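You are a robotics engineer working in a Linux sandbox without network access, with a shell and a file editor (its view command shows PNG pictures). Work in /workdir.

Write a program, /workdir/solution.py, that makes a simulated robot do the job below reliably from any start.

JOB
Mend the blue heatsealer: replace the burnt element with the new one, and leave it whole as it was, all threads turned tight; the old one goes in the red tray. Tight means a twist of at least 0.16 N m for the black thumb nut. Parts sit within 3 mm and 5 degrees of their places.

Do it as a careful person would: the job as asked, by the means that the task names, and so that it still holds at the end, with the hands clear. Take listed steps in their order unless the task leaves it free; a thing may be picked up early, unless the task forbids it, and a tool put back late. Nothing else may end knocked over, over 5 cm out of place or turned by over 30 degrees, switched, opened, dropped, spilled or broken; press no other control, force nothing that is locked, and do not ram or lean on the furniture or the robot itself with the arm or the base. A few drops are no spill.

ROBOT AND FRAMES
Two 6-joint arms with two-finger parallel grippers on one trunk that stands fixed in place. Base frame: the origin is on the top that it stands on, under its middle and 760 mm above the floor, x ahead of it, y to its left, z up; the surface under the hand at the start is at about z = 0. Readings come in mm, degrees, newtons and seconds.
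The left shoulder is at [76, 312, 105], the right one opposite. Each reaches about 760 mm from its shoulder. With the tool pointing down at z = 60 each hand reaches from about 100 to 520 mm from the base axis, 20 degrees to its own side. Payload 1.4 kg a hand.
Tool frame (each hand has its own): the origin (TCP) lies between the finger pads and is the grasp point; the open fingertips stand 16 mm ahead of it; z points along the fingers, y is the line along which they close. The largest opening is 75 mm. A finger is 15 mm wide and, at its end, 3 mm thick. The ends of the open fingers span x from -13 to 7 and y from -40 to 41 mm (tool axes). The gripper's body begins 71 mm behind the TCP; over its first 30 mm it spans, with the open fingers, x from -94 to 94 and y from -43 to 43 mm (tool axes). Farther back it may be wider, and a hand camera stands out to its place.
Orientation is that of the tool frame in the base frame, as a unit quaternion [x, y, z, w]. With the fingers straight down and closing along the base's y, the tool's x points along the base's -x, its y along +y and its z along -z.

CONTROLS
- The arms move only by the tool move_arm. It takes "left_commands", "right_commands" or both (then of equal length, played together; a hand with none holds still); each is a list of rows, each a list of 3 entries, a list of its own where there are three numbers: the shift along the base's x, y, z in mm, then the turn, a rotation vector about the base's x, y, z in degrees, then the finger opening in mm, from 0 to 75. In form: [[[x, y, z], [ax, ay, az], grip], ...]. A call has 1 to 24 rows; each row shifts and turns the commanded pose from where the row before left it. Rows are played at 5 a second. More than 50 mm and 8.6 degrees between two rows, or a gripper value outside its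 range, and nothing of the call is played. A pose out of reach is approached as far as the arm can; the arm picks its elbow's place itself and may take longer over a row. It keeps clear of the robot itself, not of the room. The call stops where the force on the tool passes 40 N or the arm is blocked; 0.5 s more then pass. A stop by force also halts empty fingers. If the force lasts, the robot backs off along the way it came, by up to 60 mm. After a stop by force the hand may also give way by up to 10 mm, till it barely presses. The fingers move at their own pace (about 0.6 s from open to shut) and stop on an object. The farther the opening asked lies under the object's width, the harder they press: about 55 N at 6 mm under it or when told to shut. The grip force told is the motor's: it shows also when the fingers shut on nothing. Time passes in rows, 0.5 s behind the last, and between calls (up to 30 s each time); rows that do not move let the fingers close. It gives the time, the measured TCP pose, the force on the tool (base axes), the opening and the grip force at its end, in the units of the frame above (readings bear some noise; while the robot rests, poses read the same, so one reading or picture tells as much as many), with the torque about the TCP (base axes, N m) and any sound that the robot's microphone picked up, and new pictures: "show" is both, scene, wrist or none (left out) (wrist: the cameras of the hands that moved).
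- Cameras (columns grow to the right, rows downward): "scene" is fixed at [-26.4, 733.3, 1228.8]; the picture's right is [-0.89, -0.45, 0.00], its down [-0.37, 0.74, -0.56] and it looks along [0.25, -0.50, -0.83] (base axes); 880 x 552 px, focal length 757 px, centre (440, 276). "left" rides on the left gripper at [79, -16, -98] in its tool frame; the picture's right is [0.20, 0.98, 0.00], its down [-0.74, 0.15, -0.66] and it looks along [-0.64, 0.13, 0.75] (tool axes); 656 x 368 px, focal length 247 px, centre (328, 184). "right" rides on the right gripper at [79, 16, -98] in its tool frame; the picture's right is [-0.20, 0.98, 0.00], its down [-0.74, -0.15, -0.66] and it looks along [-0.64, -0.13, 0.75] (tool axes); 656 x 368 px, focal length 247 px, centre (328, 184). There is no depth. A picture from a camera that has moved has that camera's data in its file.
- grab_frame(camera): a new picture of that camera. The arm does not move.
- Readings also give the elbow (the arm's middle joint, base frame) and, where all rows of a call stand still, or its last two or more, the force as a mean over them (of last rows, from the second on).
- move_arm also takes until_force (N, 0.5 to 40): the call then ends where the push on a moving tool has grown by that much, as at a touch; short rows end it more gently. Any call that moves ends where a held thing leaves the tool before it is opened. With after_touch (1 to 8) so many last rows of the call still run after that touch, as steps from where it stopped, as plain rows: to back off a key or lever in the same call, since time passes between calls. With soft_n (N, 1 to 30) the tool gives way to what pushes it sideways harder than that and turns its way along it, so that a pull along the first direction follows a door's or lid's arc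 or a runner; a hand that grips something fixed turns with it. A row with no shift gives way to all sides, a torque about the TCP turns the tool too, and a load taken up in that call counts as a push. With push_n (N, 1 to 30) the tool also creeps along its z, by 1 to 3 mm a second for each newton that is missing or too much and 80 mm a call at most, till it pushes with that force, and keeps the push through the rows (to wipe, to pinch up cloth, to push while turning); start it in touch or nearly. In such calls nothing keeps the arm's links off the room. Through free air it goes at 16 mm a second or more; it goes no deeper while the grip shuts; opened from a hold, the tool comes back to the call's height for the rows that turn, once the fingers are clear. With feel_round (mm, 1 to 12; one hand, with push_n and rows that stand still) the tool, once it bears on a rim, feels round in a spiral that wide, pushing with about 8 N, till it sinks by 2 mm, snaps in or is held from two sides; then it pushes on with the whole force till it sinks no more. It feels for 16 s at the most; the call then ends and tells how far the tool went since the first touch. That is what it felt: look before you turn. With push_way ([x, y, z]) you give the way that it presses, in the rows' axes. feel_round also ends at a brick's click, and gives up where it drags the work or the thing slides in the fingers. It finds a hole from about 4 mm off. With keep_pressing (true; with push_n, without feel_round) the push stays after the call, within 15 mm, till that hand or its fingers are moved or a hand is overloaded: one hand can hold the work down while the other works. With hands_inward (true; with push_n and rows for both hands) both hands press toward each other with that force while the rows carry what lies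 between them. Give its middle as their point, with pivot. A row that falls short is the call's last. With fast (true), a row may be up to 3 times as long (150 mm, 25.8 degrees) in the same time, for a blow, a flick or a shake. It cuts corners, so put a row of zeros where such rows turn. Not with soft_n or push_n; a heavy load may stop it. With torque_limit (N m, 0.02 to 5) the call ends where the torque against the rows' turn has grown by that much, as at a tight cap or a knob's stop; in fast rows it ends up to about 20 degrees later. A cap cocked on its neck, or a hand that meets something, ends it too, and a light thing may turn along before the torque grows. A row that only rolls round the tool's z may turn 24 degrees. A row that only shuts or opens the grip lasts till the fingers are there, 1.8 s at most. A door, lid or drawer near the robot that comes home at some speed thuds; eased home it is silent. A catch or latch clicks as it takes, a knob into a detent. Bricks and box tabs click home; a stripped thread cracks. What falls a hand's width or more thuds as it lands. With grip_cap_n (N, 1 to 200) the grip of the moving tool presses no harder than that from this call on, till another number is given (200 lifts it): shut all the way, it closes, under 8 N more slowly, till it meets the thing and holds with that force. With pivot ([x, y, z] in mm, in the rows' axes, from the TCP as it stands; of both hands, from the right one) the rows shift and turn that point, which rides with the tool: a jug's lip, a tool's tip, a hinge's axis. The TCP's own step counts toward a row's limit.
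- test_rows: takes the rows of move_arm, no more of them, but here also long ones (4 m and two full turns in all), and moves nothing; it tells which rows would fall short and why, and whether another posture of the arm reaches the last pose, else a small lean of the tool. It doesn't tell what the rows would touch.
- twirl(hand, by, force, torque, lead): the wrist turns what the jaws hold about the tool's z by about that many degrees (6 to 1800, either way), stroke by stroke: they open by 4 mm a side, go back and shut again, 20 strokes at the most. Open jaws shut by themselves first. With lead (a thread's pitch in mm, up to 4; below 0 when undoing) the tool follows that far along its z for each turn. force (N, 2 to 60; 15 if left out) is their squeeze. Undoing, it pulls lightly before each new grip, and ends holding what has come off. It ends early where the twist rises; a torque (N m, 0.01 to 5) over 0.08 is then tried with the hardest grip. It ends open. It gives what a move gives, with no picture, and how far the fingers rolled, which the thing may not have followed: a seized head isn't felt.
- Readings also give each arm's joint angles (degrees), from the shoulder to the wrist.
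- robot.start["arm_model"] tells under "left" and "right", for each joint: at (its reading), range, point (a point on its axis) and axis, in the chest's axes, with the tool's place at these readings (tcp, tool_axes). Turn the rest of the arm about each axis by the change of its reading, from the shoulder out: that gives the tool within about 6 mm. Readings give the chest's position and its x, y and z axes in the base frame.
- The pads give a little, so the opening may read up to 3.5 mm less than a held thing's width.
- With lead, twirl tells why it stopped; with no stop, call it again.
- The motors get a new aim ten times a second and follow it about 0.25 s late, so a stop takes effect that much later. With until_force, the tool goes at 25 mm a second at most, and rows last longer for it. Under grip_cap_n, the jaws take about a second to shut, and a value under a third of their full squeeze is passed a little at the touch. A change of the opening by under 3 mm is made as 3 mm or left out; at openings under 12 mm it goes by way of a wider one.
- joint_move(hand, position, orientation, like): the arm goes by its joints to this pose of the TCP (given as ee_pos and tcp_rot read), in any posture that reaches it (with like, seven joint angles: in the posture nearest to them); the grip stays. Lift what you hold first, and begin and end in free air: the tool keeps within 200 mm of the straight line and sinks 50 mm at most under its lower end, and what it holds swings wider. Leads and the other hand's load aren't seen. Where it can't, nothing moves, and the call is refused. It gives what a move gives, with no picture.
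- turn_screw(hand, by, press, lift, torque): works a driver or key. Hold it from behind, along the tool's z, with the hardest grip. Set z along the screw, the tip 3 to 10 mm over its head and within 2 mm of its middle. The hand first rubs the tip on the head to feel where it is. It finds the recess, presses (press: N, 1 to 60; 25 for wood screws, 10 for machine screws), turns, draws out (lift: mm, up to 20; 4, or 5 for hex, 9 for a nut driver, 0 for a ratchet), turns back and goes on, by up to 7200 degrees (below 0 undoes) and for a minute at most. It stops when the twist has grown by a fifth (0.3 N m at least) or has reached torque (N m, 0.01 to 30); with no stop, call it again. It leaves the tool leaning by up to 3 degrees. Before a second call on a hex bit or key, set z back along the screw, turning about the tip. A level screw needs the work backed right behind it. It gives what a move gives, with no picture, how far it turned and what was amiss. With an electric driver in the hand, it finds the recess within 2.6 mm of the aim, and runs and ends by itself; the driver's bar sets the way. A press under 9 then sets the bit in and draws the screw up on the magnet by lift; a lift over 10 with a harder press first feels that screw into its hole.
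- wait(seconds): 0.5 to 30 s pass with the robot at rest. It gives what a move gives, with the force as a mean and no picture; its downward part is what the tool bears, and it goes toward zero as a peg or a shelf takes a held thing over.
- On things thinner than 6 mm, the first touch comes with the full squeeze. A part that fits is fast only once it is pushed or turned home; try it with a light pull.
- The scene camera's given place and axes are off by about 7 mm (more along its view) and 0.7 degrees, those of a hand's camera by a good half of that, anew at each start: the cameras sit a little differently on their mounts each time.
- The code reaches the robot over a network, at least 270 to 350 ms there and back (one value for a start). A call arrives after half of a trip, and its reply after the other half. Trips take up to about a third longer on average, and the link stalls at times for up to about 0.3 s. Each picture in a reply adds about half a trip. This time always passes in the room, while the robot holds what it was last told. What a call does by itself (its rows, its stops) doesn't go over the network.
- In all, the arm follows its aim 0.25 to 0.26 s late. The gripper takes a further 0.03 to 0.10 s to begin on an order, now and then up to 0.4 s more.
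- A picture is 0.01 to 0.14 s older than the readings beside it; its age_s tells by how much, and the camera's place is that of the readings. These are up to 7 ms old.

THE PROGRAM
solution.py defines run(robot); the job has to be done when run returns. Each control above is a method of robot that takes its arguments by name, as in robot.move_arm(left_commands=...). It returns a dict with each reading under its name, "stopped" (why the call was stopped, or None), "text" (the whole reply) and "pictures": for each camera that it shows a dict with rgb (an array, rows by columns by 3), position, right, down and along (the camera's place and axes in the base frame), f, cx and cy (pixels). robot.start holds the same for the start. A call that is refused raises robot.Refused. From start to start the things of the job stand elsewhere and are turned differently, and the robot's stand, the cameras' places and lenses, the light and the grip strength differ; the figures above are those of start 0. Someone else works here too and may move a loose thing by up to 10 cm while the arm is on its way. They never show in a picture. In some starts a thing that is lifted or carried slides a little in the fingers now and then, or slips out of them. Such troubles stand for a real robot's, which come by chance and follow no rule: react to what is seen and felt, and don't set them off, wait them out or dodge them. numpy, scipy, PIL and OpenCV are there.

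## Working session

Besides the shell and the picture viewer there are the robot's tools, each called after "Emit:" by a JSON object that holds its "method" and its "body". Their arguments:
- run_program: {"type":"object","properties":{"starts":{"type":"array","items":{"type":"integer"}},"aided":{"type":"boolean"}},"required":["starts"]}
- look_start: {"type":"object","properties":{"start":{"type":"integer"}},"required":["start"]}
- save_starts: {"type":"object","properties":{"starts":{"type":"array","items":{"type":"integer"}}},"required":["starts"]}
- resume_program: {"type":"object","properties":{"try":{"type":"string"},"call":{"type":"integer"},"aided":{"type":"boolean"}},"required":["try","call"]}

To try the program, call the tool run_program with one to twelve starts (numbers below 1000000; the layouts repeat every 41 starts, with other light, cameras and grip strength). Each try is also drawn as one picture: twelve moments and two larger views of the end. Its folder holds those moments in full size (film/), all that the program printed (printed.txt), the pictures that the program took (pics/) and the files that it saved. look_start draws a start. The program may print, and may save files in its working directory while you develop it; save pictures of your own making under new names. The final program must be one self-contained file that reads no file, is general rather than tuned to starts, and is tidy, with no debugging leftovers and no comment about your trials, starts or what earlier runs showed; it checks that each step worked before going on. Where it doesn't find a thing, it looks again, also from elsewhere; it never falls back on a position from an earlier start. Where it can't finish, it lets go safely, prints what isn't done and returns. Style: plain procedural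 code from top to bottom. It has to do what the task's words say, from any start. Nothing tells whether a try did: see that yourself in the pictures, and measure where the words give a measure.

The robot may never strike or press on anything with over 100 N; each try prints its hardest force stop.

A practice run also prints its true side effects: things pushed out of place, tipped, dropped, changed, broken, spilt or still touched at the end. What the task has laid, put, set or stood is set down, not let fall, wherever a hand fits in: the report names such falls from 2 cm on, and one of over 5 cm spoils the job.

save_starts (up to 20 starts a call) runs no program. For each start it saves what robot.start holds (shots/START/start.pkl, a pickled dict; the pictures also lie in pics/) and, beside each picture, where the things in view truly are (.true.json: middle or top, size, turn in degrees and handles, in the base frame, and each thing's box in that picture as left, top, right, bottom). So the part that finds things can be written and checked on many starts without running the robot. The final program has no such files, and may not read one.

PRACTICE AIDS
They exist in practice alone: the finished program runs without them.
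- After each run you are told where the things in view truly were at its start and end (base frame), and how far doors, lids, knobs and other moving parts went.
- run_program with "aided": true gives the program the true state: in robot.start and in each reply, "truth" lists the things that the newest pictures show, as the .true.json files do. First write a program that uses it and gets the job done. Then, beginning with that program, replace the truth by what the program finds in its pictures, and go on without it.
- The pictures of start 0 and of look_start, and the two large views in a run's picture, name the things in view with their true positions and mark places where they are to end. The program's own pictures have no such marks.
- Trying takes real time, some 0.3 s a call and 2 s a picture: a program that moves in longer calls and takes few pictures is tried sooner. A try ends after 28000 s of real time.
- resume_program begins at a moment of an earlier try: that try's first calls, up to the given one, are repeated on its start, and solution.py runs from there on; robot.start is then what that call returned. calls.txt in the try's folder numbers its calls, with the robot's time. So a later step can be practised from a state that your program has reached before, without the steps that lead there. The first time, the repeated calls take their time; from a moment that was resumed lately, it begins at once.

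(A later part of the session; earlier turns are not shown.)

```bash
cd /workdir; cat $(ls -d runs/*/ | tail -1)printed.txt
```

```text
mount [-3.87 -0.82  1.83  0.1  -0.12 -0.28] 0.9036144578313253
[-2.05  8.6   4.95  3.09 -1.35 -0.91] 0.9445255474452555
[ 1.01 -3.42 -1.33  0.11  0.11 -0.48] 0.9262734584450402
[-1.07 -1.47 -0.4  -0.35 -0.22 -0.29] 0.9393939393939394
[-1.31  1.32  0.49  0.08 -0.11  0.15] 0.926948051948052
target 0
   want [-0.74 -0.55  1.42 -1.32 -0.45 -0.89] left [-0.21  0.09 -0.12  0.15 -0.07  0.16] miss [-0.36  0.86 -0.05  0.   -0.2   0.34] sag [-0.12  0.09 -0.24  0.04 -0.28  0.08]
   want [-0.21  0.1  -0.12  0.15 -0.07  0.18] left [ 0.17 -0.27  0.3  -0.14  0.08 -0.41] miss [ 0.78 -0.22 -0.06  0.01  0.26 -0.52] sag [ 0.05 -0.19  0.06 -0.09 -0.21 -0.32]
   want [ 0.4  -0.28  0.3  -0.14  0.1  -0.43] left [-0.06 -0.17  0.14  0.17 -0.07  0.09] miss [ 1.13  0.86 -0.17  0.03 -0.19  0.13] sag [-0.01 -0.35  0.2   0.08 -0.27 -0.23]
   want [-0.26 -0.17  0.14  0.17 -0.06  0.1 ] left [ 0.14  0.34 -0.3  -0.25  0.26  0.02] miss [-2.06 -1.21  0.44  0.09  0.29 -0.05] sag [ 0.13 -0.01 -0.1  -0.17 -0.01 -0.21]
   want [ 0.27  0.36 -0.3  -0.25  0.3   0.02] left [-0.18 -0.19  0.09  0.21 -0.19 -0.08] miss [ 0.99  0.73 -0.6  -0.1  -0.17  0.01] sag [-0.04 -0.2  -0.01  0.04 -0.2  -0.21]
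  vis [-0.37  0.43 -0.38  0.05 -0.15 -0.1 ] 0.95 [0.15 0.15 0.19 0.07 0.19 0.04]
target 1
   want [ 0.2   0.37 -0.   -0.21  0.23  0.39] left [0.07 0.15 0.06 0.42 0.3  0.35] miss [ 1.78  1.5   1.44  0.58 -0.51  0.32] sag [ 0.02 -0.05 -0.01  0.45  0.1   0.13]
   want [0.03 0.15 0.07 0.42 0.3  0.34] left [-0.17 -0.43  0.18 -0.58 -0.15 -0.3 ] miss [-1.82 -0.67 -1.88 -0.58  0.73 -0.2 ] sag [ 0.02 -0.48  0.17 -0.13 -0.06 -0.17]
   want [-0.37 -0.48  0.18 -0.58 -0.16 -0.46] left [-0.13  0.19 -0.31  0.2  -0.17  0.22] miss [-0.31 -0.3  -0.39 -0.09 -0.22  0.26] sag [-0.1  -0.29 -0.14  0.07 -0.23  0.04]
   want [-0.13  0.21 -0.32  0.2  -0.18  0.35] left [ 0.04 -0.05  0.25 -0.3  -0.04 -0.21] miss [-0.1  -0.36  0.81 -0.08  0.14 -0.25] sag [-0.06 -0.35  0.11 -0.23 -0.27 -0.16]
   want [ 0.12 -0.06  0.26 -0.31 -0.03 -0.34] left [-0.28  0.24 -0.18  0.36  0.14  0.39] miss [ 0.3   1.27  0.47  0.3  -0.4   0.52] sag [-0.34 -0.11 -0.07  0.13 -0.27  0.23]
  vis [-0.16 -0.05  0.17  0.01 -0.15 -0.07] 0.93 [0.14 0.15 0.18 0.07 0.19 0.04]
target 2
   want [ 0.2  -1.47  1.94 -0.3   0.08  0.87] left [ 0.18  0.18 -0.08 -0.02  0.02 -0.12] miss [ 0.01 -0.97  0.62  0.06 -0.02 -0.27] sag [-0.15  0.07 -0.15  0.1  -0.25  0.1 ]
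   want [ 0.18  0.22 -0.08 -0.03  0.02 -0.23] left [ 0.26 -0.07 -0.01  0.24  0.19 -0.01] miss [ 1.11  0.12 -0.2   0.25 -0.05 -0.15] sag [ 0.11  0.01 -0.16  0.1  -0.25  0.1 ]
   want [ 0.26 -0.07 -0.01  0.24  0.2  -0.01] left [-0.21  0.08  0.31 -0.   -0.15  0.19] miss [ 0.76  1.38  1.72  0.08 -0.43  0.33] sag [-0.1   0.09 -0.16  0.1  -0.39  0.1 ]
   want [-0.44  0.08  0.31 -0.   -0.15  0.25] left [ 0.17 -0.06 -0.12  0.05  0.48 -0.04] miss [-0.52  0.16 -0.72  0.32  0.36 -0.09] sag [ 0.07  0.02 -0.29  0.1   0.09  0.05]
   want [ 0.4  -0.06 -0.13  0.05  0.49 -0.04] left [-0.01 -0.09  0.14 -0.38  0.   -0.27] miss [-1.06 -0.52  0.07 -0.18  0.35 -0.23] sag [ 0.06 -0.06 -0.15 -0.28  0.09  0.05]
  vis [ 0.03 -0.22  0.45  0.02  0.03  0.04] 0.99 [0.13 0.15 0.2  0.07 0.18 0.04]
target 3
   want [-0.7   0.86 -1.46  0.09 -0.66 -0.95] left [-0.2   0.29 -0.15  0.18 -0.25 -0.05] miss [-0.29  0.36  0.87 -0.05 -0.36  0.1 ] sag [-0.14  0.22 -0.29 -0.1  -0.17 -0.  ]
   want [-0.2   0.29 -0.15  0.18 -0.25 -0.05] left [ 0.21 -0.63  0.41 -0.1   0.06  0.17] miss [ 2.01 -0.16 -1.52 -0.12  0.23 -0.04] sag [ 0.08 -0.4   0.12 -0.2  -0.11  0.17]
   want [ 0.44 -0.65  0.42 -0.12  0.05  0.27] left [ 0.02  0.36 -0.43  0.51 -0.14 -0.26] miss [ 0.19 -0.4   0.1   0.11 -0.33 -0.27] sag [ 0.1  -0.05 -0.31  0.3  -0.25 -0.08]
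   want [-0.05  0.39 -0.44  0.52 -0.14 -0.34] left [ 0.25  0.05  0.1  -0.23  0.32  0.07] miss [-0.57  0.02  0.76  0.22  0.2   0.03] sag [ 0.35  0.   -0.21  0.07  0.06 -0.01]
   want [ 0.25  0.05  0.1  -0.28  0.33  0.11] left [-0.21 -0.42  0.18  0.05 -0.13 -0.03] miss [ 0.61  0.81 -1.56 -0.22  0.11  0.09] sag [ 0.14 -0.42 -0.04  0.12 -0.07 -0.04]
  vis [-0.32 -0.03 -0.53 -0.09 -0.05  0.04] 0.94 [0.14 0.15 0.18 0.07 0.19 0.04]
target 4
   want [-0.44  0.02 -0.06  0.43  0.43 -0.25] left [-0.03 -0.28  0.26 -0.46  0.03  0.26] miss [-0.65 -0.22 -0.58 -0.24  0.35  0.28] sag [ 0.11 -0.42  0.23 -0.34 -0.04  0.23]
   want [-0.03 -0.33  0.25 -0.5   0.03  0.37] left [ 0.06  0.07  0.03  0.07  0.03 -0.08] miss [ 0.47  0.05  0.59  0.12 -0.11 -0.12] sag [ 0.11 -0.35  0.26 -0.27 -0.04  0.15]
   want [ 0.15  0.08  0.03  0.08  0.03 -0.11] left [-0.18  0.23 -0.66 -0.09 -0.03  0.18] miss [-2.82 -1.71 -2.04 -0.31  0.39  0.14] sag [-0.07 -0.12  0.26 -0.35 -0.04  0.33]
   want [-0.23  0.25 -0.68 -0.09 -0.03  0.18] left [ 0.07 -0.18 -0.3   0.38 -0.11 -0.5 ] miss [ 0.11 -0.25 -2.25 -0.14  0.18 -0.47] sag [-0.01 -0.29 -0.04  0.03 -0.04 -0.17]
   want [ 0.07 -0.2  -0.3   0.41 -0.12 -0.56] left [ 0.07  0.28  0.28 -0.36  0.2   0.35] miss [-0.19  0.23  2.72  0.24 -0.19  0.34] sag [ 0.06 -0.02  0.24 -0.33  0.16  0.18]
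  vis [ 0.14  0.13  0.23  0.1  -0.05  0.03] 0.91 [0.16 0.17 0.2  0.08 0.2  0.04]
target 5
   want [-0.05 -0.61  1.03 -0.36 -0.35  0.56] left [-0.06  0.02  0.15  0.29 -0.52 -0.4 ] miss [ 2.09 -0.16  0.85 -0.16 -0.51 -0.46] sag [-0.    0.    0.4  -0.04 -0.36 -0.23]
   want [-0.06  0.02  0.16  0.32 -0.51 -0.51] left [-0.08  0.19 -0.6   0.03 -0.14  0.14] miss [-1.89 -1.73 -1.89 -0.33  0.2   0.11] sag [-0.08  0.   -0.21 -0.01 -0.51 -0.09]
   want [-0.08  0.23 -0.62  0.03 -0.14  0.22] left [ 0.23 -0.32  0.35 -0.06  0.46  0.24] miss [1.11 0.99 0.07 0.38 0.21 0.05] sag [ 0.15 -0.32  0.14 -0.01 -0.05  0.15]
   want [ 0.42 -0.36  0.36 -0.07  0.51  0.26] left [-0.07 -0.02  0.13 -0.06  0.02 -0.27] miss [-0.15  0.54  0.44  0.04  0.05 -0.16] sag [ 0.08 -0.34  0.27 -0.07 -0.03 -0.12]
   want [-0.3  -0.02  0.13 -0.06  0.02 -0.37] left [-0.05  0.3  -0.38  0.44 -0.08 -0.16] miss [-0.01 -0.08 -0.    0.12 -0.28 -0.11] sag [ 0.03 -0.34 -0.12  0.37 -0.03 -0.28]
  vis [ 0.24 -0.27 -0.11 -0.04 -0.01 -0.13] 0.98 [0.14 0.17 0.2  0.07 0.19 0.04]
target 6
   want [-0.18  0.02 -0.44  0.39 -0.16 -0.54] left [-0.02  0.13  0.07 -0.36 -0.06  0.11] miss [-0.95 -0.65  0.89 -0.13  0.07  0.12] sag [ 0.   -0.34 -0.04  0.   -0.09 -0.17]
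   want [-0.02  0.15  0.08 -0.39 -0.07  0.18] left [ 0.07  0.1  -0.05  0.24  0.04  0.1 ] miss [ 0.92  0.15  0.34  0.17 -0.24 -0.  ] sag [ 0.   -0.25 -0.1   0.25 -0.05 -0.07]
   want [ 0.24  0.1  -0.05  0.27  0.04  0.1 ] left [-0.08 -0.32  0.22 -0.48 -0.01 -0.07] miss [-0.76 -0.75 -0.82 -0.31  0.47 -0.07] sag [-0.08 -0.56  0.12 -0.23 -0.06 -0.13]
   want [-0.11 -0.34  0.22 -0.5  -0.01 -0.07] left [ 0.02  0.47 -0.24  0.48 -0.34  0.21] miss [ 1.55 -0.46  1.63  0.12 -0.83  0.04] sag [-0.07 -0.09 -0.12  0.25 -0.06  0.08]
   want [ 0.02  0.52 -0.25  0.52 -0.38  0.22] left [ 0.18 -0.26  0.44 -0.52 -0.06 -0.05] miss [ 0.08 -0.55  0.43 -0.23  0.27 -0.1 ] sag [-0.07 -0.35  0.32 -0.27 -0.12  0.03]
  vis [ 0.09  0.07 -0.1   0.02  0.03  0.05] 0.96 [0.16 0.16 0.2  0.08 0.19 0.04]
target 7
   want [-0.02  1.61 -1.63  0.71 -0.08 -0.39] left [ 0.02  0.06 -0.45  0.63  0.12  0.04] miss [ 0.43  0.5  -1.55  0.22 -0.14  0.04] sag [-0.07 -0.29 -0.13  0.36 -0.    0.07]
   want [ 0.09  0.06 -0.45  0.63  0.16  0.06] left [-0.17 -0.13  0.28 -0.16 -0.21 -0.11] miss [ 0.74 -0.15  0.52 -0.16 -0.07 -0.1 ] sag [-0.24 -0.41  0.15  0.2  -0.21 -0.05]
   want [-0.17 -0.15  0.29 -0.18 -0.23 -0.11] left [ 0.12  0.13 -0.15  0.08  0.14  0.27] miss [-0.18 -0.1  -0.03  0.12 -0.05  0.21] sag [-0.12 -0.28  0.    0.27 -0.07  0.23]
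   want [ 0.15  0.13 -0.15  0.08  0.16  0.35] left [-0.25  0.01  0.01 -0.2  -0.32 -0.44] miss [-0.75 -0.76 -0.07 -0.34  0.13 -0.39] sag [-0.37 -0.27  0.01  0.07 -0.38 -0.22]
   want [-0.35  0.01  0.01 -0.2  -0.35 -0.54] left [ 0.17 -0.22  0.2   0.03  0.15  0.37] miss [ 1.48  0.1  -0.13  0.15 -0.07  0.21] sag [-0.2  -0.27  0.01  0.1  -0.23  0.16]
  vis [ 0.14 -0.3  -0.41 -0.02 -0.05 -0.06] 0.96 [0.15 0.16 0.19 0.08 0.19 0.04]
dither 8 left [ 0.09 -0.17 -0.09  0.12 -0.    0.04] miss [ 0.46 -0.42 -1.38 -0.08  0.1  -0.06]
  vis [-0.14 -0.12  0.03  0.02 -0.11  0.08] 0.93
Traceback (most recent call last):
  File "solution.py", line 626, in run
    send(arm,np.array([q+a*FRICTION_LAG for a in amp]+[q]))
    ~~~~^^^^^^^^^^^^^^^^^^^^^^^^^^^^^^^^^^^^^^^^^^^^^^^^^^^
  File "solution.py", line 506, in send
    reply = world["robot"].move_arm(**{arm["hand"] + "_commands": rows}, **options)
  File "solution.py", line 594, in g
    DEV['calls']+=1;r=f(*a,**kw);DEV['last']=r
                      ~^^^^^^^^^
Refused: row 2 steps farther than a row can; nothing moved
```

```bash
cd /workdir && wc -l src/*.py dev.py main.py && cat src/a_geom.py src/b_model.py
```

```text
   76 src/a_geom.py
  100 src/b_model.py
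  209 src/c_vision.py
  182 src/d_arm.py
   35 dev.py
   26 main.py
  628 total
"""Mend the blue heatsealer: swap its burnt element for the new one.

The hand cameras are matched against edge models of the sealer and its parts. That gives the
parts' poses and, from the sealer, the gap between each arm's readings and its true pose.
Lengths are in mm and angles in degrees. A pose is a 4 x 4 matrix in the base frame. A twist is
a shift and a rotation vector about a given point.
"""
import cv2
import numpy as np
from scipy.spatial.transform import Rotation

EX, EY, EZ = np.eye(3)
ORIGIN = np.zeros(3)


class Trouble(Exception):
    """A step did not work."""


# ---------------------------------------------------------------- geometry

def rot(vector):
    return cv2.Rodrigues(np.radians(np.asarray(vector, float)))[0]


def rotvec(R):
    return Rotation.from_matrix(R).as_rotvec(degrees=True)


def pose(place=ORIGIN, R=np.eye(3)):
    T = np.eye(4)
    T[:3, :3], T[:3, 3] = R, place
    return T


def flat(x, y, z=0.0, yaw=0.0):
    return pose((x, y, z), rot(EZ * yaw))


def inv(T):
    return pose(-T[:3, :3].T @ T[:3, 3], T[:3, :3].T)


def apply(T, points):
    return np.asarray(points) @ T[:3, :3].T + T[:3, 3]


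def unit(v):
    return v / np.maximum(np.linalg.norm(v, axis=-1, keepdims=True), 1e-9)


def twist(x, centre):
    R = rot(x[3:])
    return pose(centre + x[:3] - R @ centre, R)


def gap(A, B):
    """The twist about B's origin that takes pose B to pose A."""
    return np.r_[A[:3, 3] - B[:3, 3], rotvec(A[:3, :3] @ B[:3, :3].T)]


def raised(T, height):
    return pose(EZ * height) @ T


def yaw_of(T):
    return np.degrees(np.arctan2(T[1, 0], T[0, 0]))


def tilt_of(T):
    return np.degrees(np.arccos(np.clip(T[2, 2], -1, 1)))


def wrap(angle, period=360.0):
    return (angle + period / 2) % period - period / 2


# ---------------------------------------------------------------- shapes
# An edge sample is a row: point, tangent, the normals of its two faces, radius of its rounding.
# A solid hides edges: a box or an upright cylinder, given by its lowest and highest corner.

def line(a, b, n1, n2, radius=0.0, step=4.0):
    a, b = np.array(a, float), np.array(b, float)
    count = max(3, int(np.linalg.norm(b - a) / step))
    along = (np.arange(count)[:, None] + 0.5) / count
    return np.c_[a + (b - a) * along, np.tile(np.r_[unit(b - a), n1, n2, radius], (count, 1))]


def ring(centre, radius, count, facing=EZ, outward=1):
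    angle = np.arange(count) * 2 * np.pi / count
    out = np.c_[np.cos(angle), np.sin(angle), 0 * angle]
    return np.c_[centre + radius * out, np.cross(EZ, out), np.tile(facing, (count, 1)), outward * out, 0 * angle]


def rectangle(x, y, z, outward=1):
    return np.concatenate([np.r_[line((-x, s * y, z), (x, s * y, z), EZ, outward * s * EY),
                                 line((s * x, -y, z), (s * x, y, z), EZ, outward * s * EX, step=1.5)]
                           for s in (-1, 1)])


def shaft(x, radius, low, high):
    return np.concatenate([line((x, 0, low), (x, 0, high), a * EX, b * EY, radius, 1.5)
                           for a in (-1, 1) for b in (-1, 1)])


def box(x, y, low, high, x0=0.0, y0=0.0):
    return "box", np.array([x0 - x, y0 - y, low]), np.array([x0 + x, y0 + y, high])


def cylinder(radius, low, high, x0=0.0):
    return ("cylinder",) + box(radius, radius, low, high, x0)[1:]


def shape(edges, solids):
    return {"edges": np.concatenate(edges), "solids": solids}


STUD_X, PIN_X, DECK = 114.0, 90.0, 60.0


def body_shape():
    """x runs toward the hinge and y toward the label; the origin is on the table under the element."""
    r = 5.6
    x0, x1, y, low, high = -132.9 + r, 185.0, 40.1 - r, 4.4 + r, DECK - r
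    edges = [line((x0, -y, high), (x0, y, high), EZ, -EX, r, 3), line((x0, -y, low), (x0, y, low), -EZ, -EX, r)]
    for s in (-1, 1):
        edges += [line((x0, s * y, high), (x1, s * y, high), EZ, s * EY, r),
                  line((x0, s * y, low), (x1, s * y, low), -EZ, s * EY, r, 8),
                  line((x0, s * y, low), (x0, s * y, high), -EX, s * EY, r, 3)]
    edges += [line((-3.1, 40.3, z), (91.3, 40.3, z), EY, EY) for z in (15.4, 46.1)]
    edges += [line((x, 40.3, 15.4), (x, 40.3, 46.1), EY, EY, step=3) for x in (-3.1, 91.3)]
    return shape(edges, [box(160, 38.3, 6, 58.3, 29), box(156, 34.5, 50, DECK, 29)])


def frame_shape():
    edges, solids = [rectangle(100, 10.1, 3, -1)], []
    for s in (-1, 1):
        edges += [line((s * 127, -24, 3), (s * 127, 24, 3), EZ, s * EX, step=2.5),
                  line((-70, s * 24, 11.9), (70, s * 24, 11.9), EZ, s * EY),
                  line((-70, s * 21.7, 11.9), (70, s * 21.7, 11.9), EZ, -s * EY, step=8)]
        for e in (-1, 1):
            edges += [line((e * 70, s * 24, 3), (e * 127, s * 24, 3), EZ, s * EY),
                      line((e * 69.7, s * 24, 3), (e * 69.7, s * 24, 12), e * EX, s * EY, step=2)]
        solids += [box(70, 1.15, 0, 11.9, 0, s * 22.85), box(127, 6.95, 0, 3, 0, s * 17.05),
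                   box(13.5, 24, 0, 3, s * 113.5)]
    return shape(edges, solids)


def cover_shape():
    return shape([rectangle(84, 8.5, 10)], [box(84, 8.5, 0, 10), box(84, 20, 0, 2)])


def element_shape():
    edges = [rectangle(97.8, 6, 7.5)] + [ring((s * PIN_X, 0, 7.5), 2.7, 12, outward=-1) for s in (-1, 1)]
    return shape(edges, [box(97.8, 6, 0, 7.5)])


def nut_shape():
    edges = [ring((0, 0, 16), 12.25, 32), ring((0, 0, 5.3), 12.25, 32, -EZ), ring((0, 0, 16), 2.55, 12, outward=-1),
             shaft(0, 12.4, 6, 15)]
    return shape(edges, [cylinder(12.25, 5.3, 16), cylinder(7.5, 0, 5.3)])


SHAPES = {"sealer": body_shape(), "burnt element": element_shape(), "new element": element_shape(),
          "cover": cover_shape(), "frame": frame_shape(), "end nut": nut_shape(), "hinge nut": nut_shape()}
SEATS = {"burnt element": flat(0, 0, DECK), "new element": flat(0, 0, DECK), "cover": flat(0, 0, DECK),
         "frame": flat(0, 0, DECK + 2), "end nut": flat(-STUD_X, 0, DECK + 5), "hinge nut": flat(STUD_X, 0, DECK + 5)}

# The outlines of the right hand's shut fingers as its camera sees them, and that camera's mount,
# in the tool frame. The left hand is the mirror image.
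FINGERS = (np.array([[4.71, -25.37, -64.17], [6.81, -23.08, -49.73], [6.56, -7.8, -12.49], [6.37, -3.14, 14.93],
                     [5.56, -0.56, 14.81], [-6.05, -0.04, 13.17], [-48.35, -2.47, -34.11]]),
           np.array([[-57.63, 2.34, -45.32], [-9.05, -0.79, 9.75], [4.55, -0.19, 16.2], [6.26, 2.29, 15.25],
                     [6.35, 7.22, -12.55], [6.31, 24.94, -54.71], [6.17, 24.97, -62.33], [-41.98, 24.05, -63.06]]))
MOUNT = pose((78.62, 16.3, -98.21), rot((-29.499, -36.235, 96.816)))
```

```bash
cd /workdir && cat src/c_vision.py
```

```text
# ---------------------------------------------------------------- edge matching

def project(view, points):
    local = (points - view["pose"][:3, 3]) @ view["pose"][:3, :3]
    return local[..., :2] / np.maximum(local[..., 2:], 1.0) * view["f"] + view["centre"]


def make_view(picture, camera_pose):
    rgb = picture["rgb"]
    image = np.sqrt(rgb.astype(np.float32) + 8) * 16
    return {"rgb": rgb, "image": cv2.GaussianBlur(image, (0, 0), 0.6), "pose": camera_pose, "f": picture["f"],
            "centre": np.array([picture["cx"], picture["cy"]]) - 0.5,
            "mask": np.zeros(rgb.shape[:2], bool), "maps": {}}


def edge_maps(view, blur):
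    """Edge strength in eight directions, spread by blur pixels."""
    maps = view["maps"]
    if not maps:
        image = cv2.GaussianBlur(view["image"], (0, 0), 0.8)
        gx, gy = cv2.Sobel(image, -1, 1, 0) / 8, cv2.Sobel(image, -1, 0, 1) / 8
        xx, xy, yy = (gx * gx).sum(2), (gx * gy).sum(2), (gy * gy).sum(2)
        strength, angle = (xx + yy) / (xx + yy + 36) * ~view["mask"], 0.5 * np.arctan2(2 * xy, xx - yy)
        maps[0] = [(strength * np.cos(angle - k * np.pi / 8) ** 8).astype(np.float32) for k in range(8)]
    if blur not in maps:
        maps[blur] = np.stack([cv2.GaussianBlur(m, (0, 0), blur) for m in maps[0]]) * np.sqrt(1 + blur ** 2 / 2)
    return maps[blur]


def outline(edges, T, eye):
    """The points and tangents of the edges of a shape at pose T, and which of them face the eye."""
    points, radius = apply(T, edges[:, :3]), edges[:, 12]
    tangents, n1, n2 = [edges[:, i:i + 3] @ T[:3, :3].T for i in (3, 6, 9)]
    sight = unit(eye - points)
    side = unit(np.cross(tangents, sight))
    side *= np.sign((side * (n1 + n2)).sum(1))[:, None]
    points = points + radius[:, None] * unit(side + sight * (radius / np.linalg.norm(eye - points, axis=1))[:, None])
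    a, b = (n1 * unit(eye - points)).sum(1), (n2 * unit(eye - points)).sum(1)
    return points, tangents, np.where(radius > 0, a * b < 0, np.maximum(a, b) > 0.03)


def hidden(points, eye, items):
    behind = np.zeros(len(points), bool)
    for form, T in items:
        start = apply(inv(T), eye)
        ray = apply(inv(T), points) - start + 1e-9
        length = np.linalg.norm(ray, axis=1)
        for kind, low, high in form["solids"]:
            a, b = (low - start) / ray, (high - start) / ray
            enter, leave = np.minimum(a, b).max(1), np.maximum(a, b).min(1)
            if kind == "cylinder":
                off, square = start[:2] - (low + high)[:2] / 2, (ray[:, :2] ** 2).sum(1)
                middle = -ray[:, :2] @ off / square
                half = np.sqrt(np.maximum(middle ** 2 - (off @ off - (high[0] - low[0]) ** 2 / 4) / square, 0))
                enter, leave = np.maximum(enter, middle - half), np.minimum(leave, middle + half)
            behind |= (np.minimum(leave, 1) - np.maximum(enter, 0)) * length > 0.5
    return behind


def in_picture(view, points):
    u = project(view, points)
    height, width = view["mask"].shape
    inside = (u > 3).all(-1) & (u < (width - 4, height - 4)).all(-1)
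    inside &= (points - view["pose"][:3, 3]) @ view["pose"][:3, 2] > 15
    inside[inside] = ~view["mask"][u[inside][:, 1].astype(int), u[inside][:, 0].astype(int)]
    return inside


def visible_edges(view, items, others=()):
    """Points of the items' edges that the view should show, with their normals in the picture."""
    eye = view["pose"][:3, 3]
    points, tangents, seen = map(np.concatenate, zip(*[outline(form["edges"], T, eye) for form, T in items]))
    seen &= in_picture(view, points)
    seen[seen] = ~hidden(points[seen], eye, list(items) + list(others))
    points, tangents = points[seen], tangents[seen]
    along = unit(project(view, points + 0.1 * tangents) - project(view, points))
    return points, np.c_[along[:, 1], -along[:, 0]]


def pixel_rates(view, points, centre):
    """How the points move in the picture under a twist about centre."""
    R = view["pose"][:3, :3]
    local = (points - view["pose"][:3, 3]) @ R
    rates = np.zeros((len(points), 2, 3))
    rates[:, 0, 0] = rates[:, 1, 1] = 1 / local[:, 2]
    rates[:, :, 2] = -local[:, :2] / local[:, 2:] ** 2
    rates = view["f"] * rates @ R.T
    return np.concatenate([rates, np.radians(np.cross((points - centre)[:, None], rates))], 2)


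def rough_twist(view, points, normals, centre, spread, rng):
    """Random search, from blurred to sharp, for the twist that lays the edges on the picture's."""
    way = np.round(np.arctan2(normals[:, 1], normals[:, 0]) * 8 / np.pi).astype(int) % 8
    u, rates = project(view, points).astype(np.float32), pixel_rates(view, points, centre).astype(np.float32)
    height, width = view["mask"].shape
    reach = np.sqrt(((rates * spread) ** 2).sum((1, 2)).mean())
    stiffness = np.einsum("nij,nik->jk", rates, rates) / len(points)
    trials = np.r_[np.zeros((1, 6)), rng.normal(size=(3000, 6)) * spread]
    for blur in np.repeat([b for b in (8, 5, 3, 2, 1.2, 0.8) if b <= max(reach / 3, 0.8)], 2):
        at = u + 0.5 + np.einsum("nij,mj->mni", rates, trials.astype(np.float32), optimize=True)
        x, y = np.clip(at[..., 0], 0, width - 1).astype(int), np.clip(at[..., 1], 0, height - 1).astype(int)
        score = edge_maps(view, blur)[way, y, x].mean(1) - 0.004 * ((trials / spread) ** 2).sum(1)
        best = trials[np.argsort(-score)[:60]]
        scatter = np.linalg.inv(stiffness / (blur / 2) ** 2 + np.diag(1 / (0.4 * spread) ** 2))
        trials = np.r_[best, np.repeat(best, 24, 0) + rng.multivariate_normal(np.zeros(6), scatter, 60 * 24)]
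    return best[0]


def profiles(image, u, normals, reach):
    """Differences across the edge at half-pixel steps along each normal."""
    steps = np.arange(-reach - 1, reach + 1.01, 0.5)
    along, total = np.c_[-normals[:, 1], normals[:, 0]], 0
    for k in (-1, 0, 1):
        at = (u[:, None] + steps[:, None] * normals[:, None] + k * along[:, None]).astype(np.float32)
        total = total + cv2.remap(image, at[..., 0], at[..., 1], cv2.INTER_LINEAR, borderMode=cv2.BORDER_REPLICATE)
    return (total[:, 2:] - total[:, :-2]) / 3, steps[2:-2]


def nearest_peaks(slopes, steps):
    """Offset and weight of the strong, near peak in each profile."""
    a, b, c = slopes[:, :-2], slopes[:, 1:-1], slopes[:, 2:]
    peak = (b >= a) & (b > c) & (b > 4)
    pick = np.arange(len(b)), (peak * np.sqrt(np.abs(b)) * np.exp(-1.4 * (steps / steps[-1]) ** 2)).argmax(1)
    a, b, c = a[pick], b[pick], c[pick]
    offsets = steps[pick[1]] + 0.25 * np.clip((a - c) / np.minimum(a - 2 * b + c, -1e-6), -1, 1)
    return offsets, peak[pick] * b * b / (b * b + 100)


def robust_step(rates, offsets, weights, x, spread, reach):
    step = np.zeros(len(x))
    for _ in range(4):
        weighted = rates.T * weights / (1 + ((offsets - rates @ step) / (0.22 * reach)) ** 2) ** 2
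        information = weighted @ rates + np.diag(1 / spread ** 2)
        step = np.linalg.solve(information, weighted @ offsets - x / spread ** 2)
    matched = (np.abs(offsets - rates @ step) < 1) & (weights > 0.2)
    return step, np.linalg.inv(information), matched


def fit(view, items, centre, spread, others=(), tries=1):
    """Move the items as one body, by about spread at most, so that their edges match the view.

    Gives the move, its twist and covariance, and the share and count of the edge points matched.
    """
    spread, rng = np.array(spread, float), np.random.default_rng(0)
    best = {"move": np.eye(4), "twist": np.zeros(6), "cov": np.diag(spread ** 2), "share": 0.0, "count": 0, "score": -9}
    for attempt in range(tries + 1):
        x = np.zeros(6)
        for stage in ("wide", "narrow")[:2 * (attempt > 0)] + (4, 3, 3, 2, 2, 2):
            points, normals = visible_edges(view, [(form, twist(x, centre) @ T) for form, T in items], others)
            if len(points) < 12:
                break
            if isinstance(stage, str):
                some = rng.permutation(len(points))[:300]
                x = x + rough_twist(view, points[some], normals[some], centre + x[:3],
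                                    spread if stage == "wide" else spread / 3, rng)
                continue
            slopes, steps = profiles(view["image"], project(view, points), normals, stage)
            offsets, weights = nearest_peaks(np.linalg.norm(slopes, axis=2), steps)
            rates = np.einsum("ni,nij->nj", normals, pixel_rates(view, points, centre + x[:3]))
            step, cov, matched = robust_step(rates, offsets, weights, x, spread, stage)
            x = x + step
        else:
            score = (matched * weights).mean() - 0.003 * ((x / spread) ** 2).sum()
            if score > best["score"]:
                best = {"move": twist(x, centre), "twist": x, "cov": cov, "share": matched.mean(),
                        "count": int(matched.sum()), "score": score}
    return best


def mount_pose(hand, error):
    T = MOUNT @ twist(error, ORIGIN)
    return T if hand == "right" else np.diag([1.0, -1, 1, 1]) @ T @ np.diag([-1.0, 1, 1, 1])


def finger_mask(hand, view, mount, opening):
    half = opening / 2
    parts = (np.r_[FINGERS[0], [[-60, 0, -66], [6, -26, -72]]] - EY * half, np.r_[FINGERS[1], [[-60, 0, -66]]] + EY * half,
             np.array([[-50, -70, -62], [-50, 70, -62], [20, 70, -95], [20, -70, -95]]),
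             np.array([[-10, -27, -62], [-10, 45, -62], [10, 45, -80], [10, -27, -80]]) - EY * half)
    mask = np.zeros(view["mask"].shape, np.uint8)
    for corners in parts:
        u = project(dict(view, pose=mount), corners * (1, 1 if hand == "right" else -1, 1))
        cv2.fillPoly(mask, [np.round(u).astype(np.int32)], 1)
    return cv2.dilate(mask, np.ones((7, 7), np.uint8)) > 0


def fit_mount(hand, picture, opening):
    """Find how the camera sits on the hand from the outline of the dark fingers."""
    view = make_view(picture, MOUNT)
    light = view["image"].max(2)
    light = light if hand == "right" else light[:, ::-1].copy()
    rows = np.concatenate([line(a, b, EZ, EZ, step=2) for finger, s in zip(FINGERS, (-1, 1))
                           for a, b in zip(finger[:-1] + s * EY * opening / 2, finger[1:] + s * EY * opening / 2)])
    rows = rows[project(view, rows[:, :3])[:, 1] < 295]
    spread, error = np.array([2.3, 2.3, 4.6, 0.25, 0.25, 0.25]), np.zeros(6)

    def pixels(x, shift=0.0):
        return project(dict(view, pose=mount_pose("right", x)), rows[:, :3] + shift * rows[:, 3:6])

    for reach in (30, 24, 16, 10, 6, 4, 3, 2, 2):
        u = pixels(error)
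        normals = unit(pixels(error, 0.1) - u)[:, ::-1] * (1, -1)
        offsets, weights = nearest_peaks(*profiles(light, u, normals, reach))
        rates = np.stack([((pixels(error + 0.01 * e) - u) * normals).sum(1) / 0.01 for e in np.eye(6)], 1)
        step, _, matched = robust_step(rates, offsets, weights, error, 2 * spread, reach * (1 + (reach > 5)))
        error = error + step
    return mount_pose(hand, error), matched.mean()
```

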